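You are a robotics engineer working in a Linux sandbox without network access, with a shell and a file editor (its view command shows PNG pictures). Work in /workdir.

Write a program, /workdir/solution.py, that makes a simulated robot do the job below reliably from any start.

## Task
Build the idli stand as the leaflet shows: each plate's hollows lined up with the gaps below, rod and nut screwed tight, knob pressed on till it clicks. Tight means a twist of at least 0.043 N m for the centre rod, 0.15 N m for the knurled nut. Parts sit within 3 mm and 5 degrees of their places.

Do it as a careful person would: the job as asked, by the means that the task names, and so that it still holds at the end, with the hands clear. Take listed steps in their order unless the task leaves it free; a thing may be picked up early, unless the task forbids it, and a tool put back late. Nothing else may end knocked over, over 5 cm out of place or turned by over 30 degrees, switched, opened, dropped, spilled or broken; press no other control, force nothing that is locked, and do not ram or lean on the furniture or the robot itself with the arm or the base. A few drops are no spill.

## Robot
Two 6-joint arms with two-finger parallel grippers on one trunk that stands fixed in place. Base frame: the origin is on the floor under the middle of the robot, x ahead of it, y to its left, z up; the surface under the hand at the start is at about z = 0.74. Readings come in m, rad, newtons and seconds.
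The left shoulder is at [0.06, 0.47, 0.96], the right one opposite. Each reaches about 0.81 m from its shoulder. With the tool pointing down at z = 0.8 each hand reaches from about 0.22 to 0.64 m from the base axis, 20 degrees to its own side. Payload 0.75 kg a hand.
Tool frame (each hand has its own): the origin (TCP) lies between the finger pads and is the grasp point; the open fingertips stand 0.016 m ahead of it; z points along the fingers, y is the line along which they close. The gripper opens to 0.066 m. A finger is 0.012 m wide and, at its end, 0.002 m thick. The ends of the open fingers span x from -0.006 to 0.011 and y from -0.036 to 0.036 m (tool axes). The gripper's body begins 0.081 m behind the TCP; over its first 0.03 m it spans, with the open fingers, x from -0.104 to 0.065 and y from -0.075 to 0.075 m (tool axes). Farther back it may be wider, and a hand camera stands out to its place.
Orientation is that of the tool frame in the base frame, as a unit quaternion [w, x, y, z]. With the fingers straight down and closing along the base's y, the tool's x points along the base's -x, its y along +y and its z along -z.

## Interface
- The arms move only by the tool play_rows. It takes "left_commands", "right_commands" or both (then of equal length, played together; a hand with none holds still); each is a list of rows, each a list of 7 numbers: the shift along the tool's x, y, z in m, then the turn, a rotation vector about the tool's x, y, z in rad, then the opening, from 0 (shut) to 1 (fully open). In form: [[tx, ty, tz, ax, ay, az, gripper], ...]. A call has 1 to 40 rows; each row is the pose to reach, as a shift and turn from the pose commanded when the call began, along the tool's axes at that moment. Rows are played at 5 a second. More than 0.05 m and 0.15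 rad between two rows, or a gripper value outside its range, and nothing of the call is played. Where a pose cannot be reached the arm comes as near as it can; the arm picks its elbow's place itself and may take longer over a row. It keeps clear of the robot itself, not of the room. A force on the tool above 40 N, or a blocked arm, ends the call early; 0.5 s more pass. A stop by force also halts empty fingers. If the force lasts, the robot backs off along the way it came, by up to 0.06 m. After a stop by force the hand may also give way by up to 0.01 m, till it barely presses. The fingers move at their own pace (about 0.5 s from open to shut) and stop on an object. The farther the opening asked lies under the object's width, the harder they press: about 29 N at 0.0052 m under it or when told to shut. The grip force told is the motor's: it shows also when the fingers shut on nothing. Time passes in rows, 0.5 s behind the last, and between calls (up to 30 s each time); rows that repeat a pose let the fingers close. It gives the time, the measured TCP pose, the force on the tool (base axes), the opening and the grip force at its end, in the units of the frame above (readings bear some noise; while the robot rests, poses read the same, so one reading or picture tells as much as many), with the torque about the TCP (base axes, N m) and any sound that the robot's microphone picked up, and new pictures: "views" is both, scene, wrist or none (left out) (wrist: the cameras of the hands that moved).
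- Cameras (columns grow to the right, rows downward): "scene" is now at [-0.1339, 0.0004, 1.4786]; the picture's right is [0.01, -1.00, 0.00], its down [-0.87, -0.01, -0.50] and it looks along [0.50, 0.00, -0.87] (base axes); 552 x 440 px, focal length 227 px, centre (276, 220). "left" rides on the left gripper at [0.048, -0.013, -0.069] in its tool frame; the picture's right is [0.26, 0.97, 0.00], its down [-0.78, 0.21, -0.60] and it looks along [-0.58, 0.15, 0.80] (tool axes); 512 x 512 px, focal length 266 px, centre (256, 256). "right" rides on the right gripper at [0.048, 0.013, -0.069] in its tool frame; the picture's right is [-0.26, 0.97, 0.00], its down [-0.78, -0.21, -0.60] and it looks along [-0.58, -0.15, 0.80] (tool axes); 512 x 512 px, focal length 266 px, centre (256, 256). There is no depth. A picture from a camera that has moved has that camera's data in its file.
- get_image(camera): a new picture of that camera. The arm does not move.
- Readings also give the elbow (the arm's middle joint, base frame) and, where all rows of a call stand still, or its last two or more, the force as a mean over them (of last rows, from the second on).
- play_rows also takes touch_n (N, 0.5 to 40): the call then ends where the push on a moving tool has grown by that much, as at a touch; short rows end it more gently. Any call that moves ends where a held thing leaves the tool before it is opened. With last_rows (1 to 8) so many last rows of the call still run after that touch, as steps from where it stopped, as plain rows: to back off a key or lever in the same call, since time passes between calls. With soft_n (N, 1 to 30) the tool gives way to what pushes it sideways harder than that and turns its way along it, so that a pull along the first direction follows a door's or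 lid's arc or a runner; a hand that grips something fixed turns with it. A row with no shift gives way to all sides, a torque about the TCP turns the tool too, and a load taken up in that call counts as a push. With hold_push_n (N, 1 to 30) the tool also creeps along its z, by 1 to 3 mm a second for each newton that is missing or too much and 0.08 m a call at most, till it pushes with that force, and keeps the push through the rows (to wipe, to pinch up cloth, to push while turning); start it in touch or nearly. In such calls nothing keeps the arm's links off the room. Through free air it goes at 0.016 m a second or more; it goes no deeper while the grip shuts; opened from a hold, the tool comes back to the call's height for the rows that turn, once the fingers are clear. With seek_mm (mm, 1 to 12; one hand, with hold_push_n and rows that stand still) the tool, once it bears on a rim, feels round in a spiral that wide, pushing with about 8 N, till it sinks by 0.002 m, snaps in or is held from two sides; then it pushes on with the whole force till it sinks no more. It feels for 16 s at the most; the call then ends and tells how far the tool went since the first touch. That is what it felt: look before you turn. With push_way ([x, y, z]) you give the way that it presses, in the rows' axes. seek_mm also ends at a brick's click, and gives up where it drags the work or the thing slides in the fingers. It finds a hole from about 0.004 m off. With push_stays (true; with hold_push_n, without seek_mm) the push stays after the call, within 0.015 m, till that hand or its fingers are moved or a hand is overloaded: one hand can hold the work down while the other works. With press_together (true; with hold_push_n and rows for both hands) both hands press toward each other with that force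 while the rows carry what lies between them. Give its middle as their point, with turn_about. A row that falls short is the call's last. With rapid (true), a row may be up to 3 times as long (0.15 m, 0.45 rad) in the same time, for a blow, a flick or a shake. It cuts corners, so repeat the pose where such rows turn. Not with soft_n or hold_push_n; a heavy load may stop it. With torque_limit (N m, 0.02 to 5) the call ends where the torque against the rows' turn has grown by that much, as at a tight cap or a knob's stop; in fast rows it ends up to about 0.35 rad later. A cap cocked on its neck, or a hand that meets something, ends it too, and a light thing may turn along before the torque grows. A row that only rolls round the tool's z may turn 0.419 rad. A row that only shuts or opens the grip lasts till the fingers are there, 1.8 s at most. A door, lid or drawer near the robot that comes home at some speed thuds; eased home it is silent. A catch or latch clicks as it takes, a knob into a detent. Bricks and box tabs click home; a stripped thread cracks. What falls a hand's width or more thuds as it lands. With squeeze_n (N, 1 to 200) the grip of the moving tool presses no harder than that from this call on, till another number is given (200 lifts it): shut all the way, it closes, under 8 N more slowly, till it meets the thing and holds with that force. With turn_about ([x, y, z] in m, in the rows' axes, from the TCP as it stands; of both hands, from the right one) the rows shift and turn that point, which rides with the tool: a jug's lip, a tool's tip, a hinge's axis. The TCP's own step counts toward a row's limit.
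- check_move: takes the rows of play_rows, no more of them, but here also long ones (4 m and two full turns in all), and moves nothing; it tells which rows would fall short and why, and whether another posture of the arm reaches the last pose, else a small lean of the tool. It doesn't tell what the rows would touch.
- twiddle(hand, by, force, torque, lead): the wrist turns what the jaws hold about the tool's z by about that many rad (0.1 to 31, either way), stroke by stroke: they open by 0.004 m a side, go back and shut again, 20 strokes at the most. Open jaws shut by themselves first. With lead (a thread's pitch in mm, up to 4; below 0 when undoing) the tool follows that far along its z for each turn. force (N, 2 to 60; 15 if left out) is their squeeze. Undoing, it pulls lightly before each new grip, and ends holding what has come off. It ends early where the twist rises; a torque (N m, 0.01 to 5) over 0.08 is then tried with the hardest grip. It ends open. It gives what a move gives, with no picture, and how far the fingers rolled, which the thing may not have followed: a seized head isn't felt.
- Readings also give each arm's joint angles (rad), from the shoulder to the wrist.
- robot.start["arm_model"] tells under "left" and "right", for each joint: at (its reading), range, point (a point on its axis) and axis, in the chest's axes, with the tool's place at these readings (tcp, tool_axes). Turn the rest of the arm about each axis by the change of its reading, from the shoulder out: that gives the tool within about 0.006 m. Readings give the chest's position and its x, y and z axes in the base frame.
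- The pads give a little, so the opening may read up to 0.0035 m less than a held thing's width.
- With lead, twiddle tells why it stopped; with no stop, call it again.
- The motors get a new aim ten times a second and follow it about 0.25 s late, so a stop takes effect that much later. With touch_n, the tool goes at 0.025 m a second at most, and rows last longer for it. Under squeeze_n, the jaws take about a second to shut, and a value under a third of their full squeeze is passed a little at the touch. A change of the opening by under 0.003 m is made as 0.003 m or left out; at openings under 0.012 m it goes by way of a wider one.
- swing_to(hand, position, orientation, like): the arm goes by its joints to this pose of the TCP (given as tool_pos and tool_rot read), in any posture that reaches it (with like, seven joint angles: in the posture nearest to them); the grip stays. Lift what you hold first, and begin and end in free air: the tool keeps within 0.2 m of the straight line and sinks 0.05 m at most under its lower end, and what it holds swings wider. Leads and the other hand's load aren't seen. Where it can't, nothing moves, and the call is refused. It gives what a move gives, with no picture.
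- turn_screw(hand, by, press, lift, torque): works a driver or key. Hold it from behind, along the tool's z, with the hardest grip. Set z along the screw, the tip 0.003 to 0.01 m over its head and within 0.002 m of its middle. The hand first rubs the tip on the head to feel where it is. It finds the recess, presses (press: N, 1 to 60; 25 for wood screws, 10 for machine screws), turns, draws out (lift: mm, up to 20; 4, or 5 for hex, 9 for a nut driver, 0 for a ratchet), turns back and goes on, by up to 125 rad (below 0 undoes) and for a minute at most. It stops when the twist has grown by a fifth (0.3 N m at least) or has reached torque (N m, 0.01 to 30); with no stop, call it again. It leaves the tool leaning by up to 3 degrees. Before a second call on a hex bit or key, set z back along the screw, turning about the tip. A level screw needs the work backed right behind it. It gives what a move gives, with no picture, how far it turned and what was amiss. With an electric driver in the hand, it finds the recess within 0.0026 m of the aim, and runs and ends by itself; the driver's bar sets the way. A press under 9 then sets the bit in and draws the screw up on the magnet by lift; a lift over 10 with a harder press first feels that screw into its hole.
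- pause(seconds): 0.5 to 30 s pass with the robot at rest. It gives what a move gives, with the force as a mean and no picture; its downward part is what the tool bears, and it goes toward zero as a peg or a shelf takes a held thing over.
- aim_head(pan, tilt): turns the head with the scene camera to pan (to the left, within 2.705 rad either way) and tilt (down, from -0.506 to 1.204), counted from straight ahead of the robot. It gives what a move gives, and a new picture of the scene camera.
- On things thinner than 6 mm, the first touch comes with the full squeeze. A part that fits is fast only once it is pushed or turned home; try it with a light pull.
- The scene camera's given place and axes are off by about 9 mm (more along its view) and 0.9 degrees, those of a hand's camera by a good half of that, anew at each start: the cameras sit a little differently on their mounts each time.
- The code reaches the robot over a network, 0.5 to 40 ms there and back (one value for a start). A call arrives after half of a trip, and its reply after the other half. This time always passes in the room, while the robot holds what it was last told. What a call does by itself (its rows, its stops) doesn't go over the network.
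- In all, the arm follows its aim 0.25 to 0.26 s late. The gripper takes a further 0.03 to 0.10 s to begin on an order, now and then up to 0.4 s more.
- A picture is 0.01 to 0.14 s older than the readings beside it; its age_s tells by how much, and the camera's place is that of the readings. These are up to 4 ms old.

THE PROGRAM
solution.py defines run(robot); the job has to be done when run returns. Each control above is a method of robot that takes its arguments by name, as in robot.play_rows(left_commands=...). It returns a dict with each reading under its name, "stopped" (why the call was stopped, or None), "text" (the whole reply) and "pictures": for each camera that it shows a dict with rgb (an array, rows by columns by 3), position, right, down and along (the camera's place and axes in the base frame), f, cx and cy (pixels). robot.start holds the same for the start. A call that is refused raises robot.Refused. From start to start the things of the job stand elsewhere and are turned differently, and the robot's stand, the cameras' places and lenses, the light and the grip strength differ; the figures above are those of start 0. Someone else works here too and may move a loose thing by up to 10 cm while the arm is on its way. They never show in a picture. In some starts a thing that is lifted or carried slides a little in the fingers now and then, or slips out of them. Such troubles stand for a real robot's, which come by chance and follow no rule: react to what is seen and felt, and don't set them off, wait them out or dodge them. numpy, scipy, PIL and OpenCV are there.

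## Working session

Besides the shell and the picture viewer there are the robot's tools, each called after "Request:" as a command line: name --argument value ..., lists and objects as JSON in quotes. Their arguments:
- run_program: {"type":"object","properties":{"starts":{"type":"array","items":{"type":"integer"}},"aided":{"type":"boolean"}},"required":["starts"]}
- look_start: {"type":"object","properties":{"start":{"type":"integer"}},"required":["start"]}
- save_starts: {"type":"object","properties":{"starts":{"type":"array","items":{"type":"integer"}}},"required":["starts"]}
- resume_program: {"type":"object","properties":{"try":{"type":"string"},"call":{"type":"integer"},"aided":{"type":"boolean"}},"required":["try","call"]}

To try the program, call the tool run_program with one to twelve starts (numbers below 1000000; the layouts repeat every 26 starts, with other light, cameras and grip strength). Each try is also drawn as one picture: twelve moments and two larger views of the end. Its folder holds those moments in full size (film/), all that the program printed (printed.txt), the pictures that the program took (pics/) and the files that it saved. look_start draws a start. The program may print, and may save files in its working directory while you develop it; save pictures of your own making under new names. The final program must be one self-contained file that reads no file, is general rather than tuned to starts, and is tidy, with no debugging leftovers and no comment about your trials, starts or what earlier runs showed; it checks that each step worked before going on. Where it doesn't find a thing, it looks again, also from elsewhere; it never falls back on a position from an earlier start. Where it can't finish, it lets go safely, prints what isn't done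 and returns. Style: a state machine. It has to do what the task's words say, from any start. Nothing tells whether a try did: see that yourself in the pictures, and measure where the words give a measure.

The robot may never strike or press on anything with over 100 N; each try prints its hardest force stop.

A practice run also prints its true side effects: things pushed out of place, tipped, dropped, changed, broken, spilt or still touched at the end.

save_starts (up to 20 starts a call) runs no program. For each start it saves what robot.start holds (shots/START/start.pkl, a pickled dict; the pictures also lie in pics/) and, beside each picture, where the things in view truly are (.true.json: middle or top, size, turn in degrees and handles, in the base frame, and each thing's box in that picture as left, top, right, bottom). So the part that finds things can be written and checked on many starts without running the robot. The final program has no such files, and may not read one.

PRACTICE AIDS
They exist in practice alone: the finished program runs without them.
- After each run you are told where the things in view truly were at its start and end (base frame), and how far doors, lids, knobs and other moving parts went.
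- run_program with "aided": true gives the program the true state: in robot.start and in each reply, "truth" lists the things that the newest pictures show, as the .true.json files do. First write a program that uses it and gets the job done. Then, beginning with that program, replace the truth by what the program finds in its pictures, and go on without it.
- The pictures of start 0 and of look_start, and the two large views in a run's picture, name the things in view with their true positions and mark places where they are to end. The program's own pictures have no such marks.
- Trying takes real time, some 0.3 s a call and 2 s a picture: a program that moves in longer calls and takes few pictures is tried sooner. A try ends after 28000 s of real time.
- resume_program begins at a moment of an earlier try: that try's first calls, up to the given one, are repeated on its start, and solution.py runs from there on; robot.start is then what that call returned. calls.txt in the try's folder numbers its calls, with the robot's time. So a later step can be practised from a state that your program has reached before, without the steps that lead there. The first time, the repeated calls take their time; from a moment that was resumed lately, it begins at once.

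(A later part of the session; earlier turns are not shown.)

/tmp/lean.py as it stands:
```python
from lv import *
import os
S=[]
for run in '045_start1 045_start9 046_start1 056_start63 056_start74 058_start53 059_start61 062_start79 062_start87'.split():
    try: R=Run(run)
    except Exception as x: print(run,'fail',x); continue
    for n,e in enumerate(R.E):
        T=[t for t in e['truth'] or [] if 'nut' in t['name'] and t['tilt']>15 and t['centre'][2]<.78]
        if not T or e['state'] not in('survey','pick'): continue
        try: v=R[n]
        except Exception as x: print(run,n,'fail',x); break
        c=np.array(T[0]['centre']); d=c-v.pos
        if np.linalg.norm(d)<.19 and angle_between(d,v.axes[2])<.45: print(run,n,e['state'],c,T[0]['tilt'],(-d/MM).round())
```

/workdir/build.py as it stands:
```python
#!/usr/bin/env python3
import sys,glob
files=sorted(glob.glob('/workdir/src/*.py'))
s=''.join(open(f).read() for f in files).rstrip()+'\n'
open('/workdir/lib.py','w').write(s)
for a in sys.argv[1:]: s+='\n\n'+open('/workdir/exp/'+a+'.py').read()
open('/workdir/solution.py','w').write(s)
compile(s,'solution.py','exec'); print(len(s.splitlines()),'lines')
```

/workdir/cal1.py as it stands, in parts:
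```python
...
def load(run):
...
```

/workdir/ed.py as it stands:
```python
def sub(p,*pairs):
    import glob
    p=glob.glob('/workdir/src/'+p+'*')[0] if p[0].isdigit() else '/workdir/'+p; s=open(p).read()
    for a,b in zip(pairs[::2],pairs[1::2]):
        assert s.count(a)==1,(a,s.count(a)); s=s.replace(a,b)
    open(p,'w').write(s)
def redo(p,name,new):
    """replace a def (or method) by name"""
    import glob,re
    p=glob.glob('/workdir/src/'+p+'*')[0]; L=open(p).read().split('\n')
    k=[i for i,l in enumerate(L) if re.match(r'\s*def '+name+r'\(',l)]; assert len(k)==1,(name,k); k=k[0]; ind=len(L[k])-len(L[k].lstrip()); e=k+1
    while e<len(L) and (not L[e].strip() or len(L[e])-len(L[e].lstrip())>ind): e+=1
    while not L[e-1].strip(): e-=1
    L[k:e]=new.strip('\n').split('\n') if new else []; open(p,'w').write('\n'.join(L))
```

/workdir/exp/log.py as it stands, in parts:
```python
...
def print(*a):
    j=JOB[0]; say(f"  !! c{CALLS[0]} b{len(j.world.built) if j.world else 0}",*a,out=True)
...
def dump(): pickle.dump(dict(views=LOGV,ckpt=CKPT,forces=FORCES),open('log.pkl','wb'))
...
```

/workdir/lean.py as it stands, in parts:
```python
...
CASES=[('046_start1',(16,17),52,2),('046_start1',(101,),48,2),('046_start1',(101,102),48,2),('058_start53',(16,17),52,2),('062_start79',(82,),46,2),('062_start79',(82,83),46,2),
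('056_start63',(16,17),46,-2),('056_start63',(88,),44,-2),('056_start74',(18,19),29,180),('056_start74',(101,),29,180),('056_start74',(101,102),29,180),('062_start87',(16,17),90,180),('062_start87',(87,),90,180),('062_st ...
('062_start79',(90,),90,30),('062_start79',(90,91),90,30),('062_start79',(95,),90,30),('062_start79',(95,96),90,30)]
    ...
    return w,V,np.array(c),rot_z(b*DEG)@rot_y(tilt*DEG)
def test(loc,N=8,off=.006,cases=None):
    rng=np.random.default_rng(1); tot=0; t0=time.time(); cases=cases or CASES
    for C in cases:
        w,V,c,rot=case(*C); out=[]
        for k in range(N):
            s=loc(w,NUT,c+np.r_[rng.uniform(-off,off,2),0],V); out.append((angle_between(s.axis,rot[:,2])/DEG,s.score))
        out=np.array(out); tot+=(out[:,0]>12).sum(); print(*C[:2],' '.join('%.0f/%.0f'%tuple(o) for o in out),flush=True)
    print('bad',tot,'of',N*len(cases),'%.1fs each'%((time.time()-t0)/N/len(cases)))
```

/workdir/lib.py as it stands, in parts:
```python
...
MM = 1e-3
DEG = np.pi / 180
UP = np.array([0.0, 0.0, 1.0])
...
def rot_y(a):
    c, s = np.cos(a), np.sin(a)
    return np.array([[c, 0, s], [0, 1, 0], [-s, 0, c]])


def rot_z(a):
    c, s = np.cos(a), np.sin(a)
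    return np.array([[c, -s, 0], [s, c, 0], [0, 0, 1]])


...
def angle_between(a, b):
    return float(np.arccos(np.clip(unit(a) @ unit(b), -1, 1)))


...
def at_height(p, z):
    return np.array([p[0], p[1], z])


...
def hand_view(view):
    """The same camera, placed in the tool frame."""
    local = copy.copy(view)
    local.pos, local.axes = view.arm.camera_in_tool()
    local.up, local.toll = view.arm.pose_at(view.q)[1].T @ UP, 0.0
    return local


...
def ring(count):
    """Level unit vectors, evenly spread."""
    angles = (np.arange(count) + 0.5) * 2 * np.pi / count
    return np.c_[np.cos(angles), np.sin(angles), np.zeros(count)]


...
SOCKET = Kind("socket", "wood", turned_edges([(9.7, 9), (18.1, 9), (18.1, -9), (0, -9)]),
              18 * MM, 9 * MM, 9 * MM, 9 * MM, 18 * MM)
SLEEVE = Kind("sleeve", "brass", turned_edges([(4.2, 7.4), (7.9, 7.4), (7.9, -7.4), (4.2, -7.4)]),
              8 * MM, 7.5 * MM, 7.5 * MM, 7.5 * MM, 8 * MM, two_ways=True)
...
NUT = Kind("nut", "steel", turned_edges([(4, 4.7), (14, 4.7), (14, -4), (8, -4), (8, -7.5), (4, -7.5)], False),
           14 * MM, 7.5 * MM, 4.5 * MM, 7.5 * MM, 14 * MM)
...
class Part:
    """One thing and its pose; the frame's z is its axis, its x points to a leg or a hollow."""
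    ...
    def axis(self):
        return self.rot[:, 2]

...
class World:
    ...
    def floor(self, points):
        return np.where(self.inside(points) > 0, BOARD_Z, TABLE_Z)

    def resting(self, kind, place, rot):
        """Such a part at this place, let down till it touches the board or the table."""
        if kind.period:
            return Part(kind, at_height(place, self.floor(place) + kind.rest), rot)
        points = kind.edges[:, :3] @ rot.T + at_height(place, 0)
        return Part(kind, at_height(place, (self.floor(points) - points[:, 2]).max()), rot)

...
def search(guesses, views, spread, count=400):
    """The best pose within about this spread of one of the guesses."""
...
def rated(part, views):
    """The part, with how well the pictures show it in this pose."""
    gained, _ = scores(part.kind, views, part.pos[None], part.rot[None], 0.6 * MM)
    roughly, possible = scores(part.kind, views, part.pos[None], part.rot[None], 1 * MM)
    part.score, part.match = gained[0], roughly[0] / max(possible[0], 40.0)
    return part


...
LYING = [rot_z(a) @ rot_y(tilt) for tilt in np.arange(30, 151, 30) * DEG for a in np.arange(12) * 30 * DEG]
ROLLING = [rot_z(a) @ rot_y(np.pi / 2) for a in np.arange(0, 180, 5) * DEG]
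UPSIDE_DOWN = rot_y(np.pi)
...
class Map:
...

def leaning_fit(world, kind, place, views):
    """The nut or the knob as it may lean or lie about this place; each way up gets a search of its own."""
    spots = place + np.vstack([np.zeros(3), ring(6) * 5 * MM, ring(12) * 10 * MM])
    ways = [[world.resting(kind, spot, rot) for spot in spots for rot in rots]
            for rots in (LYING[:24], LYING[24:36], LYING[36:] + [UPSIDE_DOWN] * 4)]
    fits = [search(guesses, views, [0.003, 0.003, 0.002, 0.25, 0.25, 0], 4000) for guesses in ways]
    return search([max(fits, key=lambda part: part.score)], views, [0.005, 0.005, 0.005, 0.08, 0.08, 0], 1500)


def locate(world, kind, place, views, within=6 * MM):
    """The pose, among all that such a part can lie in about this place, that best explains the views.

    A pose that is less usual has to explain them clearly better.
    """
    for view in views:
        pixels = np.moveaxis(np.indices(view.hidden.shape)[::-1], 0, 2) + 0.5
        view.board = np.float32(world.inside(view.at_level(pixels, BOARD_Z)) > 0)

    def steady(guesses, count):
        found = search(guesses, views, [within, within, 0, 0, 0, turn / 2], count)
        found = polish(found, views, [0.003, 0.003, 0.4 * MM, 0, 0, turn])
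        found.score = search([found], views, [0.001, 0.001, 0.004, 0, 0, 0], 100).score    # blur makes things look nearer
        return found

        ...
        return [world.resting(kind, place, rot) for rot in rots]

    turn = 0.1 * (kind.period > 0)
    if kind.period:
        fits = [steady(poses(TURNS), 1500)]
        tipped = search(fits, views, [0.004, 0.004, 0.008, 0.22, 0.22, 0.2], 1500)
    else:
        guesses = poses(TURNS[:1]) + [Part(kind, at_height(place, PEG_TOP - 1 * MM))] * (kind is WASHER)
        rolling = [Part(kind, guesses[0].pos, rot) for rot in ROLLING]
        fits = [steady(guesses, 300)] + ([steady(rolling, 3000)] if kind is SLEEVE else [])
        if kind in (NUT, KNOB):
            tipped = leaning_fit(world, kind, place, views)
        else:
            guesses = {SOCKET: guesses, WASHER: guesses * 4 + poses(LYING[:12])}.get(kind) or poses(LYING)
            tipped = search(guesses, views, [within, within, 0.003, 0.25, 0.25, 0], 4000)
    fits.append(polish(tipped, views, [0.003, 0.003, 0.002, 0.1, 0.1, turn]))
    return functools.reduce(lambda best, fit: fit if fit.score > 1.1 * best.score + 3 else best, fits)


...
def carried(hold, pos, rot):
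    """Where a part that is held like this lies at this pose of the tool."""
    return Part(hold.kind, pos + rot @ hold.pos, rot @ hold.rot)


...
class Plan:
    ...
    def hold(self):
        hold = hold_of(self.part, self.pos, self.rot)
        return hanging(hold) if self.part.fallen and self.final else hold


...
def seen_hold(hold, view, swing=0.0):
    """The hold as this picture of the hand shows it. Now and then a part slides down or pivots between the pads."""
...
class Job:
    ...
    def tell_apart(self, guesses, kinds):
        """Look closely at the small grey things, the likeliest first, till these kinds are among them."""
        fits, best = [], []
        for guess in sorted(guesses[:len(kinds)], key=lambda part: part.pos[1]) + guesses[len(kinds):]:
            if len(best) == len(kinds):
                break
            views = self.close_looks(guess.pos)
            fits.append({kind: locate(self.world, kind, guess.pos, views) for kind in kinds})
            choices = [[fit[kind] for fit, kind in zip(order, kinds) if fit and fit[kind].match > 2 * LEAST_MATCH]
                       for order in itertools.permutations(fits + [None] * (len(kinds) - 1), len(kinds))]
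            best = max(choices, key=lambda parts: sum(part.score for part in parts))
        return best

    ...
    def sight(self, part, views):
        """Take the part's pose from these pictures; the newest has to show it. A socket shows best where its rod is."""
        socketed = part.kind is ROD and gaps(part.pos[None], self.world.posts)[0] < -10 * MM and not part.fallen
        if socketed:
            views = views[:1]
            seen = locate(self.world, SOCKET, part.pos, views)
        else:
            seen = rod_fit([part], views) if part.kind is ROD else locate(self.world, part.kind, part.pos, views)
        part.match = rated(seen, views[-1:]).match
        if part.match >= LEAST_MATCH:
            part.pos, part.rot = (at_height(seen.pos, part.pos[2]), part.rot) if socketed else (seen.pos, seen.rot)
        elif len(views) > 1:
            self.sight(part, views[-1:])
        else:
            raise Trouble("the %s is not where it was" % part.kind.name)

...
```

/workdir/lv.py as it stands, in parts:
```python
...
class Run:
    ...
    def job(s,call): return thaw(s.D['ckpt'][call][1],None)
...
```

```bash
cd /workdir && python3 - <<'EOF'
from ed import *
sub('38','''ROLLING = [rot_z(a) @ rot_y(np.pi / 2) for a in np.arange(0, 180, 5) * DEG]''','''ROLLING = [rot_z(a) @ rot_y(np.pi / 2) for a in np.arange(0, 360, 5) * DEG]''',
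'''        rolling = [Part(kind, guesses[0].pos, rot) for rot in ROLLING]
        fits = [steady(guesses, 300)] + ([steady(rolling, 3000)] if kind is SLEEVE else [])
''','''        rolling = [Part(kind, at_height(place, world.floor(place) + kind.radius), rot) for rot in ROLLING]
        fits = [steady(guesses, 300)] + ([steady(rolling, 5000)] if kind in (SLEEVE, NUT) else [])
''')
EOF
./build.py; grep -n "ROLLING" src/*.py; cat regh.py rh.py reg.py rs.py; cat src/45_plan.py
```

```text
2261 lines
src/38_find.py:5:ROLLING = [rot_z(a) @ rot_y(np.pi / 2) for a in np.arange(0, 360, 5) * DEG]
src/38_find.py:156:        rolling = [Part(kind, at_height(place, world.floor(place) + kind.radius), rot) for rot in ROLLING]
# regression of seen_hold: python3 regh.py RUN...
from lv import *
for run in sys.argv[1:]:
    R=Run(run); off=np.zeros(3)
    for n,e in enumerate(R.E):
        if e['state'] not in ('thread','set_down','plant_rod'): continue
        v=R[n]; j=v.job; h=j.hold; k=h.kind
        if k is ROD or k is FOOT: continue
        r=seen_hold(h,v); p=carried(r,*v.tool)
        T=[t for t in e['truth'] if k.name in t['name']]; rod=[t for t in e['truth'] if t['name']=='centre rod']
        if not T or not rod or not j.plan.final: continue
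        t=min(T,key=lambda t:np.linalg.norm(t['centre']-p.pos)); off=at_height(j.world.built[0].pos-rod[0]['centre'],0)
        d=p.pos-off-t['centre']; 
        if k in (PLATE,NUT,KNOB): d=d+p.axis*{PLATE:-.006,NUT:-.0015,KNOB:-.007}[k]
        print(run,n,k.name,'%.2f'%r.match,'%.1f'%(flat(d)/MM),'%.0f'%(wrap(p.yaw/DEG-t['yaw']-90,120) if k is PLATE else 0),t['tilt'],'%.0f'%(min(angle_between(p.axis,UP),angle_between(p.axis,-UP))/DEG),flush=True)
import numpy as np
def rd(p): return {tuple(l.split()[:3]):list(map(float,l.split()[3:])) for f in '12' for l in open(p+'regh%s.txt'%f)}
A,B=rd('old/'),rd('')
for k in ('plate','sleeve','washer','nut','knob'):
    print(k,*['| n%d m%.2f e%.2f max%.1f tilt%.1f'%(len(a),np.median(a[:,0]),a[:,1].mean(),a[:,1].max(),np.abs(a[:,3]-a[:,4]).mean()) for D in (A,B) for a in [np.array([v for q,v in D.items() if q[2]==k])]])
for q in A:
    if abs(A[q][1]-B[q][1])>.7 or B[q][1]>2.2 or abs(B[q][2])>2: print(*q,A[q],B[q])
# regression of locate / level_fit on logged pictures: python3 reg.py RUN...
from lv import *
import collections
def tr(p,T):
    T=[t for t in T if p.kind.name in t['name'] and not (p.kind is ROD and 'board' in t['name'])]
    if not T: return None
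    def c(t): return np.array(t['centre'])+(.0135*heading((t['yaw']+90)*DEG) if p.kind is FOOT else 0)
    t=min(T,key=lambda t:np.linalg.norm((c(t)-p.pos+[0,0,.006*(p.kind is PLATE)])*[1,1,.5]))
    return flat(p.pos-c(t))/MM,(wrap(p.yaw/DEG-t['yaw']-(90 if p.kind is PLATE else -90),120) if p.kind.period else 0),t['tilt']
for run in sys.argv[1:]:
    R=Run(run); prev=None
    for n,e in enumerate(R.E):
        if e['state'] not in ('pick','inspect','align','screw','tighten_rod','press'): prev=None; continue
        v=R[n]; j=v.job; w=j.world
        if e['state']=='pick' and (not w.built or not j.plan.final or j.witness is v.arm):
            p=j.plan.part; k=SOCKET if p.kind is ROD else p.kind
            V=[v] if prev is None or k is SOCKET else [prev,v]
            if k is SOCKET and prev is not None: continue
            prev=prev or v
            s=locate(w,k,p.pos,V); m=rated(s,V[-1:]).match; s.kind=p.kind; t=tr(s,e['truth'])
            g=board_grid(w); g=g[(gaps(g,w.columns())>k.extent*.6+.012)&(w.inside(g)>.01)]; g=g[np.argmin(flat(g-p.pos))]
            em=rated(locate(w,k,g,V),V[-1:]).match if len(V)==1 else np.nan
            tilt=angle_between(s.axis,UP)/DEG
            print(run,n,'L',p.kind.name,len(V),'%.2f %.2f'%(m,em),*(('%.1f %.1f %.0f'%t,'%.0f'%tilt) if t else ('nan',)*4),flush=True)
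        elif w.built and e['gap']>.035:
            prev=None; wd=w.widest(); s=level_fit(wd,v); t=tr(s,e['truth'])
            up=level_fit(Part(PLATE,wd.pos+UP*(.028 if wd.kind is PLATE else .023),wd.rot),v).match if n%2 else np.nan
            print(run,n,'S',wd.kind.name,e['state'][:5],'%.2f %.2f'%(s.match,up),*(('%.1f %.1f %.0f'%t,'0') if t else ('nan',)*4),flush=True)
import numpy as np,collections,sys
G=collections.defaultdict(list)
for f in sys.argv[1:]:
  for l in open(f):
    w=l.split()
    if len(w)==11: G[tuple(w[2:5])].append((w[0],w[1],*map(float,w[5:])))
    else: print(l[:150].strip())
for k,v in sorted(G.items()):
    a=np.array([x[2:] for x in v]); te=np.abs(np.minimum(a[:,5],180-a[:,5])-np.minimum(a[:,4],180-a[:,4]))
    print(*k,len(v),'match min %.2f med %.2f | absent max %.2f | err med %.1f max %.1f | dy %.1f | tilt %.0f'%(a[:,0].min(),np.median(a[:,0]),np.nanmax(np.r_[a[:,1],-9]),np.nanmedian(a[:,2]),np.nanmax(a[:,2]),np.nanmax(np.abs(a[:,3])),np.nanmax(te)),
      [x[:2]+(x[2],x[4],x[5],x[6],x[7]) for x,t in zip(v,te) if x[2]<.2 or x[4]>3 or t>15 or abs(x[5])>3][:4],[x[:2]+(x[3],) for x in v if x[3]>.1][:3])
# ----------------------------------------------------------------- grasping

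ORDER = [FOOT, ROD] + [PLATE, SLEEVE] * 5 + [WASHER, NUT, KNOB]
ROD_TOP = 0.205                              # over the board, with the rod screwed home
COLLAR_TOP = 0.038
THREAD_RUN = 7.5 * MM                        # from where a thread catches till it is home
KNOB_DEPTH = 9 * MM                          # how far the knob slips over the tip before it has to be pressed
PITCHES = np.arange(-24, 25) * 0.13          # of the tool against a part's axis
AZIMUTHS = np.arange(36) * 10 * DEG
HOVER = 45 * MM
COLLAR_TURN = 0.9                            # the most that the rod is turned in one grasp of its collar


def carried(hold, pos, rot):
    """Where a part that is held like this lies at this pose of the tool."""
    return Part(hold.kind, pos + rot @ hold.pos, rot @ hold.rot)


def hold_of(part, pos, rot):
    """The part in the frame of a tool that closes on it: centred, and square to the pads."""
    place, axes = rot.T @ (part.pos - pos), rot.T @ part.rot
    if part.kind.two_ways and axes[2, 2] > 0:
        axes = axes @ UPSIDE_DOWN
    square = rot_y(np.arctan2(axes[0, 2], axes[2, 2]))
    if part.kind.period:
        square = turn_onto(axes[:, 2], square[:, 2]) @ axes
    return Part(part.kind, place * [1, 0, 1], square)


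def hanging(hold):
    """The hold once the rod has swung down between the pads of a tool that leans a little."""
    rot = tool_rot(0, 0.3).T
    return Part(ROD, GRIP + rot @ hold.rot.T @ (hold.pos - GRIP) * [1, 0, 1], rot)


def tool_for(hold, goal):
    """The pose of the tool that brings a held part to the goal."""
    rot = goal.rot @ hold.rot.T
    return goal.pos - rot @ hold.pos, rot


def opening_for(kind):
    return 2 * kind.radius + 15 * MM


def effort(arm, world, columns, pos, rot, rises, opening, slack=0.0):
    """What it costs to work at this pose and to rise from it; infinite where the arm can't or would touch."""
    postures = []
    for rise in rises:
        q = arm.joints_for(pos + rise * UP, rot)
        if q is None or (postures and np.abs(q - postures[-1]).max() > 1.0):
            return np.inf
        postures.append(q)
    spheres = arm_spheres(arm, postures[0], opening)
    tips = world.room(spheres[:4], columns)
    body = min(world.room(spheres[4:], columns), arm.platform_room(postures[0], pos) - 4 * MM)
    if tips + slack < 0 or body + slack < 4 * MM:
        return np.inf
    _, _, elbow, twist, bend, roll = np.abs(postures).T
    strain = (3 * np.maximum(0.8 - elbow, 0) + 4 * np.maximum(0.7 - bend, 0) + 0.3 * twist
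              + 0.1 * roll + 2 * np.maximum(roll - 2.4, 0))
    return strain.max() + 0.5 * ramp(tips, 4 * MM, 0) + ramp(body, 15 * MM, 4 * MM) + 0.5 * (rot[2, 0] > 0.1)


@dataclass
class Plan:
    """How an arm takes a part, and the pose that it is to bring it to."""
    arm: Arm
    part: Part
    pos: np.ndarray
    rot: np.ndarray
    cost: float
    goal: Part = None
    goals: list = None                       # all the poses that would do
    rise: float = HOVER                      # the height that the part comes down from
    final: bool = True

    @property
    def hold(self):
        hold = hold_of(self.part, self.pos, self.rot)
        return hanging(hold) if self.part.fallen and self.final else hold


def grasps(arm, world, part):
    """The clear ways for this arm to take the part, the easiest first.

    Beside the board's edge, the fingers keep a little away from it. Where there is no clear way,
    the part is taken nearer its top; one that lies may also be taken askew, as the pads square it up,
    and the rod at another place along it.
    """
    kind, columns, found = part.kind, world.columns(ignore=[part]), []
    lean = part.rot.T @ UP
    rises = (0, HOVER + 15 * MM * (kind is ROD))
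    beside = not kind.period and -0.02 < world.inside(part.pos) < 0
    shifts = [(height * UP + way * part.axis + 3 * beside * world.outward(part.pos)) * MM
              for way in ((0, 14, -14, -28) if part.fallen else (0,))
              for height in ((3.5,) if kind.period else (1.5, 3.0, 4.5))]
    pitches = PITCHES[(PITCHES > -0.1) & (PITCHES < 1)] if kind.period else PITCHES
    skews = [[0.0]] + [[-0.15, 0.15], [-0.3, 0.3]] * int(abs(lean[2]) < 0.5)
    for extra, (pair, shift) in enumerate(itertools.product(skews, shifts)):
        for azimuth in AZIMUTHS + bearing(lean):
            if abs(heading(azimuth + np.pi / 2) @ lean) > 0.15:
                continue
            for skew, pitch in itertools.product(pair, pitches):
                rot = rot_z(skew) @ part.rot @ tool_rot(azimuth, pitch)
                if rot[2, 2] < -0.45:
                    pos = part.pos + shift - rot[:, 1] * (rot[:, 1] @ shift) - rot @ GRIP
                    cost = effort(arm, world, columns, pos, rot, rises, opening_for(kind)) + extra
                    if kind is ROD and not part.fallen:
                        cost += 4 * max(abs(pitch - 0.1) - 0.2, 0)      # to keep its collar in sight
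                    if cost < np.inf:
                        found.append(Plan(arm, part, pos, rot, cost + world.misgiving(pos, rot)))
        if found:
            break
    return sorted(found, key=lambda plan: plan.cost)


def turned(goal):
    """The poses of a part that all fill the same place."""
    turns = np.arange(3) * goal.kind.period if goal.kind.period else AZIMUTHS
    return [Part(goal.kind, goal.pos, rot_z(turn) @ goal.rot) for turn in turns]


def placing(arm, world, hold, goals, rise=HOVER, ignore=(), slack=0.0):
    """Among these poses the one that the held part is brought down to most easily, and the cost."""
    columns, best = world.columns(ignore), (np.inf, None)
    for goal in goals:
        pos, rot = tool_for(hold, goal)
        rises = np.linspace(0, rise, 2 + int(rise / 0.06))
        cost = effort(arm, world, columns, pos, rot, rises, opening_for(hold.kind), slack)
        if cost < best[0]:
            best = cost, goal
    return best


def cheapest(world, options, goals, rise=HOVER):
    """Among these grasps the one that makes for the easiest move to one of the goals; None if none does."""
    known, best = {}, None
    for plan in sorted(options, key=lambda plan: plan.cost):
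        if best is not None and plan.cost > best.cost:
            break
        hold = plan.hold
        key = plan.arm, tuple(hold.rot.round(2).flat)
        if key not in known:
            known[key] = placing(plan.arm, world, hold, goals, rise, [plan.part])
        cost, goal = known[key]
        if goal is not None and (best is None or plan.cost + cost < best.cost):
            best = Plan(plan.arm, plan.part, plan.pos, plan.rot, plan.cost + cost, goal, goals, rise)
    return best


def swinging_grasp(arms, world, part, turns):
    """The easiest way to take a part of the stand from which the arm can swing it round by each of these turns."""
    options = [plan for arm in arms for plan in grasps(arm, world, part)]
    for plan in options:
        swung = [Part(part.kind, part.pos, rot_z(turn) @ plan.rot @ plan.hold.rot) for turn in turns]
        plan.cost += max(placing(plan.arm, world, plan.hold, [goal], 0.01, [part])[0] for goal in swung)
        plan.cost += 2 * abs(plan.rot[2, 2] + 0.6)
    plan = min(options, key=lambda plan: plan.cost, default=None)
    if plan is None or plan.cost == np.inf:
        raise Trouble("there is no way to turn the %s" % part.kind.name)
    return plan


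# ----------------------------------------------------------------- planning

def seat(built, kind):
    """The pose in which the next part first rests on the stand, and how far above it the rod ends."""
    foot = built[0]
    if kind is ROD:
        return Part(kind, at_height(foot.pos, BOARD_Z + FOOT.rest + FOOT.above + ROD.below)), 0.0
    top = BOARD_Z + ROD_TOP
    stack = BOARD_Z + COLLAR_TOP + sum(part.kind.below + part.kind.above for part in built[2:])
    bottom = {NUT: stack + THREAD_RUN, KNOB: top - KNOB_DEPTH}.get(kind, stack)
    plates = sum(part.kind is PLATE for part in built)
    return Part(kind, at_height(foot.pos, bottom + kind.below), rot_z(foot.yaw + (plates + 1) * 60 * DEG)), top - bottom


def board_grid(world, step=0.01):
    grid = np.mgrid[-0.16:0.161:step, -0.42:0.421:step].reshape(2, -1).T
    return at_height(world.board, BOARD_Z) + grid @ rot_z(world.board[2]).T[:2]


def gaps(points, columns):
    """How far each point lies from the nearest of these columns."""
    return (flat(points[:, None, :2] - columns[:, :2]) - columns[:, 2]).min(1, initial=1.0)


def keep_off(kind):
    """How far from the stand's axis a loose part has to lie to be picked up later."""
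    return PLATE.extent + kind.extent + (6 if kind.period else 20) * MM


def choose_site(arms, world):
    """Where to build: one arm must work there from straight above, and the other must reach it."""
    points = board_grid(world)
    reach = np.array([flat(points - SHOULDER[arm.side]) for arm in arms])
    near, far = reach.min(0), reach.max(0)
    cost = (200 * np.maximum(near - 0.535, 0) + 15 * np.maximum(near - 0.5, 0) + 60 * np.maximum(far - 0.72, 0)
            + 10 * np.maximum(far - 0.66, 0) + 0.7 * (reach.argmin(0) > 0))
    for part in world.loose:
        lack = keep_off(part.kind) - flat(points - part.pos)
        if part.kind not in (FOOT, ROD):
            cost += (lack > 0) * {WASHER: 50, PLATE: 8}.get(part.kind, 1) + 0.4 * ramp(lack, -0.04, 0)
    fixed = np.vstack([world.posts] + [part.columns() for part in world.loose if part.kind in (ROD, WASHER)])
    for point in points[np.argsort(cost)[:300]]:
        feet = stances(world, FOOT, point, 0.0)[:12]
        room = [min(world.inside(legs).min() - 4 * MM, gaps(legs, fixed).min() - 8 * MM) - legs[0, 2]
                for legs in (foot.columns() for foot in feet)]
        if max(room) > 0 and gaps(point[None], fixed)[0] > 0.04:
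            return feet[np.argmax(room)]
    raise Trouble("there is no room for the stand")


def crowds(part, site):
    """Whether the part lies where the stand is to be."""
    return part.kind not in (FOOT, ROD) and flat(part.pos - site.pos) < keep_off(part.kind) - 3 * MM


def cramped(arms, world, part, site):
    """Whether the stand, once it is built, will keep the hands from the part."""
    if world.built or part.kind in (FOOT, ROD) or flat(part.pos - site.pos) > 0.25:
        return False
    later = copy.copy(world)
    later.posts = np.vstack([world.posts, [*site.pos[:2], PLATE.extent, BOARD_Z + ROD_TOP - 0.04]])
    later.loose = [other for other in world.loose if other.kind not in (FOOT, ROD)]
    return all(len(grasps(arm, later, part)) < 8 for arm in arms)


def spare_spots(arm, world, part, site):
    """Free places on the board for this part, the handiest for this arm first."""
    points = board_grid(world, 0.02)
    room = np.minimum(gaps(points, world.columns(ignore=[part])), world.inside(points)) - 10 * MM - part.kind.extent
    clear = flat(points - site.pos) - keep_off(part.kind) - 0.02
    cost = (np.abs(flat(points - SHOULDER[arm.side]) - 0.46) + 2 * np.maximum(0.05 - room, 0)
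            + np.maximum(0.08 - clear, 0) + 0.2 * flat(points - part.pos))
    spots = []
    for k in np.argsort(cost):
        if min(room[k], clear[k]) > 0 and all(flat(points[k] - spot) > 0.05 for spot in spots) and len(spots) < 4:
            spots.append(points[k])
    return spots


def stances(world, kind, spot, tilt):
    """The poses in which such a part can rest on this spot, tipped over by tilt."""
    stance = world.resting(kind, spot, rot_y(tilt))
    pos = stance.pos + 4 * MM * UP * (kind is WASHER)      # the fingertips reach below the washer
    return [Part(kind, pos, rot_z(a) @ stance.rot) for a in AZIMUTHS]


def resting_tilts(kind):
    """How far a part may be tipped over when it is put down, the best first."""
    return np.array([0] if kind.period or kind is WASHER else [92, -92] if kind is ROD else [0, 90, -90, 180]) * DEG


def put_aside(arms, world, part, site, useful, anyway=True):
    """A plan that sets the part down elsewhere, as upright as it can, and if it can such that it is useful there."""
    options = {arm: grasps(arm, world, part) for arm in arms}
    others = copy.copy(world)
    others.loose = [other for other in world.loose if other is not part]
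    fallback = None
    for tilt in resting_tilts(part.kind):
        for arm in sorted(arms, key=lambda arm: flat(part.pos - SHOULDER[arm.side])):
            for spot in spare_spots(arm, world, part, site) if options[arm] else ():
                plan = cheapest(world, options[arm], stances(world, part.kind, spot, tilt))
                if plan is not None:
                    plan.final, fallback = False, fallback or plan
                    if useful(others, plan.goal):
                        return plan
    return fallback if anyway else None


def clearing_plan(arms, world, site):
    """A plan that moves a part that is in the stand's way; None if there is nothing to be done."""
    def roomy(others, moved):
        return not cramped(arms, others, moved, site)

    for part in world.loose:
        if crowds(part, site) or (part.kind is not PLATE and cramped(arms, world, part, site)):
            plan = put_aside(arms, world, part, site, roomy, anyway=crowds(part, site))
            if plan is not None:
                return plan
    return None


def freeing_plan(arms, world, parts, site):
    """A plan that takes away the nearest neighbour of these parts; None if none lies near enough to be in the way."""
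    def distance(other):
        return min(gaps(part.pos[None], other.columns())[0] for part in parts if part is not other)

    others = [part for part in world.loose if part.kind not in (ROD, WASHER) and [part] != parts]
    near = sorted((other for other in others if distance(other) < 0.05), key=distance)
    plans = (put_aside(arms, world, other, site, lambda *_: True) for other in near)
    return next(filter(None, plans), None)


def way_down(world, plan, hold, site):
    """A plan that puts the held part down on a free place, as upright as it can, or else where it came from."""
    arm, part = plan.arm, plan.part
    choices = (stances(world, part.kind, spot, tilt) for tilt in resting_tilts(part.kind)
               for spot in spare_spots(arm, world, part, site))
    goals = next((goals for goals in choices if placing(arm, world, hold, goals)[1]), None)
    goals = goals or [Part(part.kind, part.pos, rot_z(a) @ carried(hold, plan.pos, plan.rot).rot) for a in AZIMUTHS]
    return Plan(arm, part, plan.pos, plan.rot, 0.0, goals[0], goals, final=False)


def fetch_plan(arms, world, parts, goal, rise, site):
    """How to bring one of these parts to the goal, or first to a better place; None if there is no way."""
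    def direct(world, parts):
        options = [plan for part in parts for arm in arms for plan in grasps(arm, world, part)]
        for plan in options:                 # the nearest first, while the stand is low
            plan.cost += 3 * ramp(flat(plan.part.pos - site.pos), 0.15, 0.25)
        return cheapest(world, options, turned(goal), rise + HOVER)

    plan = direct(world, parts)
    for part in parts:
        plan = plan or put_aside(arms, world, part, site, lambda others, moved: direct(others, [moved]))
    return plan
```

```bash
cd /workdir && cat > /tmp/t.py <<'EOF'
from lean import *
test(locate,N=5)
EOF
OMP_NUM_THREADS=1 python3 - < /tmp/t.py
```

```text
046_start1 (16, 17) 1/57 2/59 1/57 1/57 1/57
046_start1 (101,) 2/38 3/39 2/38 1/22 2/38
046_start1 (101, 102) 1/41 2/58 2/58 2/75 1/58
058_start53 (16, 17) 3/54 3/54 3/53 3/53 3/54
062_start79 (82,) 2/21 3/22 2/19 2/20 2/20
062_start79 (82, 83) 2/60 2/60 2/59 2/61 2/59
056_start63 (16, 17) 1/68 2/70 1/68 2/69 1/70
056_start63 (88,) 4/34 4/37 4/32 4/37 4/36
056_start74 (18, 19) 1/123 1/124 1/127 1/122 1/126
056_start74 (101,) 1/17 72/12 2/26 29/13 29/13
056_start74 (101, 102) 3/87 3/88 3/89 3/87 3/90
062_start87 (16, 17) 0/45 0/45 0/45 0/45 0/45
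062_start87 (87,) 2/24 3/25 3/26 0/17 3/24
062_start87 (87, 88) 5/49 1/45 0/47 0/52 0/52
045_start9 (93, 94) 2/75 2/75 2/75 2/59 2/74
062_start79 (90,) 0/20 0/20 3/28 2/26 0/20
062_start79 (90, 91) 0/35 0/35 0/35 0/35 0/35
062_start79 (95,) 0/22 4/28 2/32 2/29 3/30
062_start79 (95, 96) 0/53 0/53 0/52 0/52 0/52
063_start131 (935, 937) 1/66 1/60 1/62 2/65 1/63
063_start131 (939,) 1/34 2/35 3/33 1/34 3/32
063_start131 (939, 941) 2/48 178/43 8/39 7/40 0/46
063_start131 (946,) 154/25 154/25 154/25 1/32 154/25
063_start131 (946, 953) 1/66 1/69 180/53 1/69 1/68
063_start131 (972,) 2/22 2/22 2/22 2/22 2/22
063_start131 (972, 974) 2/50 2/50 2/50 2/50 2/49
063_start131 (1023,) 2/33 2/33 2/33 2/33 2/33
063_start131 (1023, 1025) 2/48 3/34 2/48 2/48 2/48
bad 9 of 140 3.9s each
```

```bash
cd /workdir && ls runs | tr '\n' ' ' | head -c 6000; echo; cat > /tmp/t.py <<'EOF'
from lv import *
import pickle,glob,os
out=[]
for d in sorted(glob.glob('runs/0[4-6]*/log.pkl')):
    run=d.split('/')[1]
    try:
        R=Run(run)
    except Exception as ex: print(run,'ERR',ex); continue
    for n,e in enumerate(R.E):
        if e['state'] in ('thread','set_down') and 0.024<e['gap']<0.029:
            try:
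                v=R[n]
            except Exception as ex: continue
            h=v.job.hold
            if h is not None and h.kind is NUT:
                t=[t for t in e['truth'] if 'nut' in t['name']]
                out.append((run,n)); print(run,n,e['state'],t[0]['tilt'] if t else None,'%.0f'%(angle_between(carried(h,*v.tool).axis,UP)/DEG),flush=True)
pickle.dump(out,open('nutholds.pkl','wb'))
EOF
OMP_NUM_THREADS=1 python3 - < /tmp/t.py 2>&1 | tail -80
```

```text
002_start1 004_start0 005_start0 006_start0 006_start5 007_start0 007_start31 008_start0 009_start0 009_start5 010_start0 011_start0 012_start0 013_start16 014_start16 015_start16 016_start16 017_start16 018_start16 019_start16 020_start16 021_start16 022_start27 022_start32 022_start35 024_start27 024_start28 024_start33 024_start37 024_start48 024_start49 025_start5 026_start5 027_start5 028_start5 029_start5 030_start5 031_start5 032_start5 033_start5 034_start5 035_start0 035_start1 035_start2 035_start3 035_start4 035_start6 035_start7 035_start8 036_start6 037_start6 038_start0 038_start1 038_start11 038_start12 038_start3 038_start4 038_start6 038_start7 038_start8 038_start9 039_start11 040_start11 041_start11 042_start11 043_start11 044_start11 045_start1 045_start16 045_start19 045_start20 045_start3 045_start7 045_start8 045_start9 046_start1 046_start10 046_start13 046_start14 046_start15 046_start17 046_start19 046_start20 046_start21 046_start25 046_start3 046_start5 047_start21 048_start1 049_start1 050_start20 051_start13 052_start13 053_start3 054_start3 055_start3 056_start26 056_start29 056_start30 056_start44 056_start47 056_start50 056_start51 056_start54 056_start58 056_start63 056_start74 056_start75 057_start75 058_start52 058_start53 058_start56 058_start57 058_start60 058_start62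 059_start56 059_start57 059_start60 059_start61 059_start62 059_start65 060_start52 060_start56 061_start52 061_start56 062_start127 062_start79 062_start83 062_start85 062_start86 062_start87 062_start90 062_start91 062_start93 062_start94 062_start97 062_start98 063_start131 063_start132 063_start133 063_start136 063_start139 063_start141 063_start142 063_start146 063_start149 063_start152 063_start153 063_start154 064_start131 064_start157 065_start131 
045_start16 92 thread 3 0
045_start16 93 set_down 4 1
045_start16 97 thread 0 0
045_start7 94 thread 0 0
045_start8 92 thread 1 1
045_start9 95 thread 1 0
046_start1 103 thread 3 0
046_start1 104 thread 3 0
046_start1 105 thread 3 1
046_start1 106 thread 3 1
046_start10 97 thread 0 0
046_start13 111 thread 0 0
046_start14 86 thread 0 0
046_start15 144 thread 3 1
046_start17 104 thread 0 0
046_start19 90 thread 1 0
046_start20 107 thread 0 0
046_start21 24 set_down 0 0
046_start25 151 thread 1 0
046_start5 24 set_down 0 0
046_start5 86 thread 0 0
055_start3 11 thread 1 0
056_start26 93 thread 1 0
056_start29 88 thread 1 1
056_start30 109 thread 0 0
056_start44 91 thread 0 0
056_start47 24 set_down 0 0
056_start47 108 thread 0 0
056_start50 90 thread 0 0
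056_start51 93 thread 0 0
056_start54 108 thread 0 0
056_start58 24 set_down 0 0
056_start58 96 thread 0 0
056_start63 90 thread 2 0
056_start74 103 thread 3 1
059_start57 24 set_down 0 0
062_start127 130 thread 0 0
062_start79 84 thread 153 1
062_start79 85 thread 154 1
062_start79 86 thread 171 0
062_start79 87 thread 173 0
062_start79 88 set_down 84 90
062_start79 92 thread 5 0
062_start79 93 set_down 66 90
062_start79 97 thread 1 0
062_start83 83 thread 1 0
062_start85 106 thread 0 0
062_start86 87 thread 0 1
062_start87 89 thread 1 0
062_start90 89 thread 0 0
062_start91 86 thread 0 0
062_start93 105 thread 1 1
062_start94 87 thread 1 0
062_start97 90 thread 0 0
062_start98 110 thread 0 0
064_start131 107 thread 1 0
064_start157 123 thread 3 0
```

```bash
cd /workdir && cat > /tmp/t.py <<'EOF'
from lv import *
import pickle
L=pickle.load(open('nutholds.pkl','rb'))
def both(hold,view):
    res=[]
    for h in (hold,Part(NUT,hold.pos,hold.rot@UPSIDE_DOWN)):
        res.append(seen_hold(h,view))
    return res
RR={}
ims=[]
for run,n in L:
    R=RR.get(run) or RR.setdefault(run,Run(run)); v=R[n]; h=v.job.hold
    t=[t for t in v.e['truth'] if 'nut' in t['name']][0]['tilt']
    a,b=both(h,v); hv=hand_view(v); a=rated(a,[hv]); b=rated(b,[hv])
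    print(run,n,t,'pitch %.0f'%(np.arctan2(h.axis[0],-h.axis[2])/DEG),'| %.0f %.2f | %.0f %.2f'%(a.score,a.match,b.score,b.match),flush=True)
    if len(RR)>3: RR.pop(next(iter(RR)))
EOF
OMP_NUM_THREADS=1 python3 - < /tmp/t.py 2>&1 | tail -80
```

```text
045_start16 92 3 pitch -30 | 41 0.75 | 29 0.37
045_start16 93 4 pitch -31 | 62 0.95 | 32 0.37
045_start16 97 0 pitch -30 | 61 0.87 | 47 0.46
045_start7 94 0 pitch -37 | 50 0.65 | 34 0.31
045_start8 92 1 pitch -15 | 26 0.26 | 9 0.05
045_start9 95 1 pitch 82 | 72 1.04 | 58 0.57
046_start1 103 3 pitch -75 | 2 -0.08 | 19 0.34
046_start1 104 3 pitch -75 | 2 -0.08 | 22 0.36
046_start1 105 3 pitch -75 | 2 -0.08 | 19 0.35
046_start1 106 3 pitch -75 | 19 0.50 | 21 0.35
046_start10 97 0 pitch -37 | 43 0.55 | 24 0.24
046_start13 111 0 pitch -30 | 46 0.79 | 40 0.46
046_start14 86 0 pitch -7 | 73 0.94 | 40 0.36
046_start15 144 3 pitch -37 | 50 0.61 | 23 0.28
046_start17 104 0 pitch -29 | 50 0.69 | 37 0.31
046_start19 90 1 pitch -30 | 68 0.85 | 59 0.52
046_start20 107 0 pitch -37 | 62 0.89 | 47 0.50
046_start21 24 0 pitch 0 | 43 0.41 | 23 0.22
046_start25 151 1 pitch -37 | 51 0.72 | 33 0.39
046_start5 24 0 pitch -0 | 35 0.37 | 18 0.17
046_start5 86 0 pitch -30 | 68 0.91 | 63 0.55
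055_start3 11 1 pitch -52 | 5 0.13 | -6 -0.05
056_start26 93 1 pitch -38 | 40 0.58 | 27 0.34
056_start29 88 1 pitch -52 | 8 0.21 | -6 -0.02
056_start30 109 0 pitch -30 | 72 0.93 | 64 0.58
056_start44 91 0 pitch -44 | 50 0.76 | 25 0.39
056_start47 24 0 pitch -0 | 45 0.53 | 25 0.18
056_start47 108 0 pitch 0 | 24 0.21 | -2 0.06
056_start50 90 0 pitch -30 | 67 0.90 | 55 0.55
056_start51 93 0 pitch -30 | 62 0.84 | 60 0.55
056_start54 108 0 pitch -30 | 47 0.68 | 32 0.31
056_start58 24 0 pitch 0 | 66 0.82 | 46 0.40
056_start58 96 0 pitch -15 | 76 1.02 | 47 0.41
056_start63 90 2 pitch -60 | 20 0.53 | 18 0.52
056_start74 103 3 pitch -15 | 39 0.51 | -7 0.05
059_start57 24 0 pitch 0 | 61 0.68 | 41 0.37
062_start127 130 0 pitch -30 | 61 0.82 | 48 0.46
062_start79 84 153 pitch 74 | 10 0.25 | 2 0.15
062_start79 85 154 pitch 76 | 26 0.34 | 17 0.20
062_start79 86 171 pitch 93 | 19 0.28 | 28 0.34
062_start79 87 173 pitch 94 | 24 0.28 | 28 0.41
062_start79 88 84 pitch 95 | 18 0.28 | 29 0.47
062_start79 92 5 pitch -74 | 24 0.31 | 0 -0.18
062_start79 93 66 pitch -92 | 20 0.50 | 18 0.38
062_start79 97 1 pitch -59 | 8 0.17 | 4 0.16
062_start83 83 1 pitch -37 | 56 0.77 | 35 0.39
062_start85 106 0 pitch -45 | 48 0.69 | 26 0.35
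062_start86 87 0 pitch -15 | 55 0.72 | 33 0.29
062_start87 89 1 pitch 90 | 61 0.81 | 36 0.36
062_start90 89 0 pitch -0 | 38 0.58 | 16 0.27
062_start91 86 0 pitch -15 | 40 0.58 | 21 0.23
062_start93 105 1 pitch -45 | 32 0.49 | 13 0.21
062_start94 87 1 pitch -30 | 69 0.93 | 58 0.55
062_start97 90 0 pitch -30 | 66 0.85 | 55 0.55
062_start98 110 0 pitch -30 | 39 0.61 | 29 0.22
064_start131 107 1 pitch -67 | -0 0.00 | -9 -0.13
064_start157 123 3 pitch -74 | 2 0.14 | 16 0.33
```

```bash
cd /workdir && cat > /tmp/t.py <<'EOF'
from lean import *
import lv
def leaning_fit2(world, kind, place, views):
    spots = place + np.vstack([np.zeros(3), ring(6) * 5 * MM, ring(12) * 10 * MM])
    ways = [[world.resting(kind, spot, rot) for spot in spots for rot in rots]
            for rots in (LYING[:12], LYING[12:24], LYING[24:36], LYING[36:] + [UPSIDE_DOWN] * 4)]
    fits = [search(guesses, views, [0.003, 0.003, 0.002, 0.25, 0.25, 0], 3500) for guesses in ways]
    fits = [search([fit], views, [0.005, 0.005, 0.005, 0.08, 0.08, 0], 1200) for fit in fits]
    return max(fits, key=lambda part: part.score)
locate.__globals__['leaning_fit']=leaning_fit2
test(locate,N=10,cases=[CASES[k] for k in (1,4,9,20,21,22,23)])
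EOF
cat > /tmp/t2.py <<'EOF'
from lean import *
test(locate,N=10,cases=[CASES[k] for k in (1,4,9,20,21,22,23)])
EOF
(OMP_NUM_THREADS=1 python3 - < /tmp/t2.py > /tmp/o2.txt 2>&1 &) ; OMP_NUM_THREADS=1 python3 - < /tmp/t.py; echo; cat /tmp/o2.txt
```

```text
046_start1 (101,) 1/21 2/38 2/39 2/38 2/38 2/39 3/39 1/21 2/38 2/39
062_start79 (82,) 2/19 2/20 2/21 3/21 2/20 3/21 3/20 2/20 2/20 2/20
056_start74 (101,) 1/24 1/24 29/12 1/22 1/23 2/25 1/19 73/17 2/24 1/20
063_start131 (939,) 168/36 1/33 1/35 3/34 1/34 1/34 1/33 1/32 1/34 1/34
063_start131 (939, 941) 1/48 2/49 1/49 3/39 4/39 180/45 1/44 1/46 2/49 1/49
063_start131 (946,) 159/30 1/34 1/28 154/25 1/33 154/25 154/25 0/28 154/25 1/34
063_start131 (946, 953) 1/68 0/67 1/69 1/68 1/67 1/68 1/66 1/66 1/73 1/64
bad 9 of 70 4.1s each

046_start1 (101,) 2/38 2/28 2/38 2/39 1/21 2/38 3/39 2/38 1/22 2/38
062_start79 (82,) 2/20 2/20 3/20 2/20 3/20 2/20 2/20 2/21 3/20 2/20
056_start74 (101,) 29/13 1/20 1/25 2/26 2/24 29/13 72/19 73/18 2/24 1/25
063_start131 (939,) 1/35 1/34 2/34 1/36 1/33 2/36 2/34 1/35 1/33 1/33
063_start131 (939, 941) 8/37 176/38 177/43 3/47 178/42 179/42 8/39 3/40 176/36 177/44
063_start131 (946,) 154/25 158/20 1/26 154/25 1/29 2/34 154/25 1/30 1/34 2/34
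063_start131 (946, 953) 1/68 1/67 1/68 1/66 1/65 1/66 0/67 1/66 1/67 1/67
bad 14 of 70 3.1s each
```

```bash
cd /workdir && python3 - <<'EOF'
from ed import *
redo('38','leaning_fit','''def leaning_fit(world, guess, views):
    """The nut or the knob as it may lean or lie about there: as guessed, or as a search for each way up finds it."""
    spots = guess.pos + np.vstack([np.zeros(3), ring(6) * 5 * MM, ring(12) * 10 * MM])
    ways = [[world.resting(guess.kind, spot, rot) for spot in spots for rot in rots]
            for rots in (LYING[:12], LYING[12:24], LYING[24:36], LYING[36:] + [UPSIDE_DOWN] * 4)]
    fits = [guess] + [search(guesses, views, [0.003, 0.003, 0.002, 0.25, 0.25, 0], 3500) for guesses in ways]
    return max((search([fit], views, [0.005, 0.005, 0.005, 0.08, 0.08, 0], 1200) for fit in fits), key=lambda f: f.score)
''')
sub('38','''def locate(world, kind, place, views, within=6 * MM):
    """The pose, among all that such a part can lie in about this place, that best explains the views.

    A pose that is less usual has to explain them clearly better.
    """
''','''def locate(world, guess, views):
    """The pose, among all that such a part can lie in about the guessed place, that best explains the views.

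    A pose that is less usual has to explain them clearly better.
    """
    kind, place, within = guess.kind, guess.pos, 6 * MM
''','leaning_fit(world, kind, place, views)','leaning_fit(world, guess, views)')
sub('60','locate(self.world, kind, guess.pos, views)','locate(self.world, Part(kind, guess.pos), views)',
'locate(self.world, SOCKET, part.pos, views)','locate(self.world, Part(SOCKET, part.pos), views)',
'locate(self.world, part.kind, part.pos, views)','locate(self.world, part, views)')
EOF
grep -n "locate(" src/*.py exp/*.py; ./build.py; sed -i 's/s=loc(w,NUT,c+np.r_\[rng.uniform(-off,off,2),0\],V)/s=loc(w,Part(NUT,c+np.r_[rng.uniform(-off,off,2),0],rot_of(rng.normal(size=3)*.1)@rot if hint else None),V)/; s/def test(loc,N=8,off=.006,cases=None)/def test(loc,N=8,off=.006,cases=None,hint=False)/' lean.py; sed -i 's/locate(w,k,p.pos,V)/locate(w,Part(k,p.pos,p.rot),V)/; s/locate(w,k,g,V)/locate(w,Part(k,g),V)/' reg.py
cat > /tmp/t.py <<'EOF'
from lean import *
test(locate,N=5,hint=True,off=.004)
EOF
ls *.txt old; (OMP_NUM_THREADS=1 python3 reg.py 064_start157 062_start85 062_start90 062_start86 > /tmp/o2.txt 2>&1 &) ; OMP_NUM_THREADS=1 python3 - < /tmp/t.py
```

```text
src/38_find.py:132:def locate(world, guess, views):
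src/60_job.py:147:            fits.append({kind: locate(self.world, Part(kind, guess.pos), views) for kind in kinds})
src/60_job.py:207:            seen = locate(self.world, Part(SOCKET, part.pos), views)
src/60_job.py:209:            seen = rod_fit([part], views) if part.kind is ROD else locate(self.world, part, views)
2262 lines
reg1.txt
reg2.txt
regh1.txt
regh2.txt
site.py.txt

old:
regh1.txt
regh2.txt
046_start1 (16, 17) 2/58 2/58 1/57 2/59 2/58
046_start1 (101,) 2/38 2/39 3/38 2/39 2/37
046_start1 (101, 102) 2/58 1/40 1/42 2/61 1/40
058_start53 (16, 17) 3/53 3/53 3/54 3/53 3/53
062_start79 (82,) 2/19 2/20 2/20 2/20 2/19
062_start79 (82, 83) 2/60 2/58 2/59 2/60 2/58
056_start63 (16, 17) 2/70 1/68 2/68 2/69 2/68
056_start63 (88,) 3/35 3/37 3/37 3/36 3/37
056_start74 (18, 19) 1/123 1/119 1/123 1/121 1/125
056_start74 (101,) 29/13 29/13 74/19 1/23 0/18
056_start74 (101, 102) 3/88 3/90 3/89 3/87 3/87
062_start87 (16, 17) 0/45 1/46 0/45 1/45 0/45
062_start87 (87,) 0/18 0/17 2/26 2/24 3/23
062_start87 (87, 88) 0/52 2/47 0/52 0/52 0/52
045_start9 (93, 94) 2/74 2/74 2/76 0/52 2/74
062_start79 (90,) 3/26 3/28 2/26 3/27 0/20
062_start79 (90, 91) 0/34 0/35 0/35 0/35 0/35
062_start79 (95,) 3/30 3/32 3/30 0/22 2/30
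Still running in the background as job /tmp/bash_jobs.1000/fd371d200b03 (pid 12967).
```

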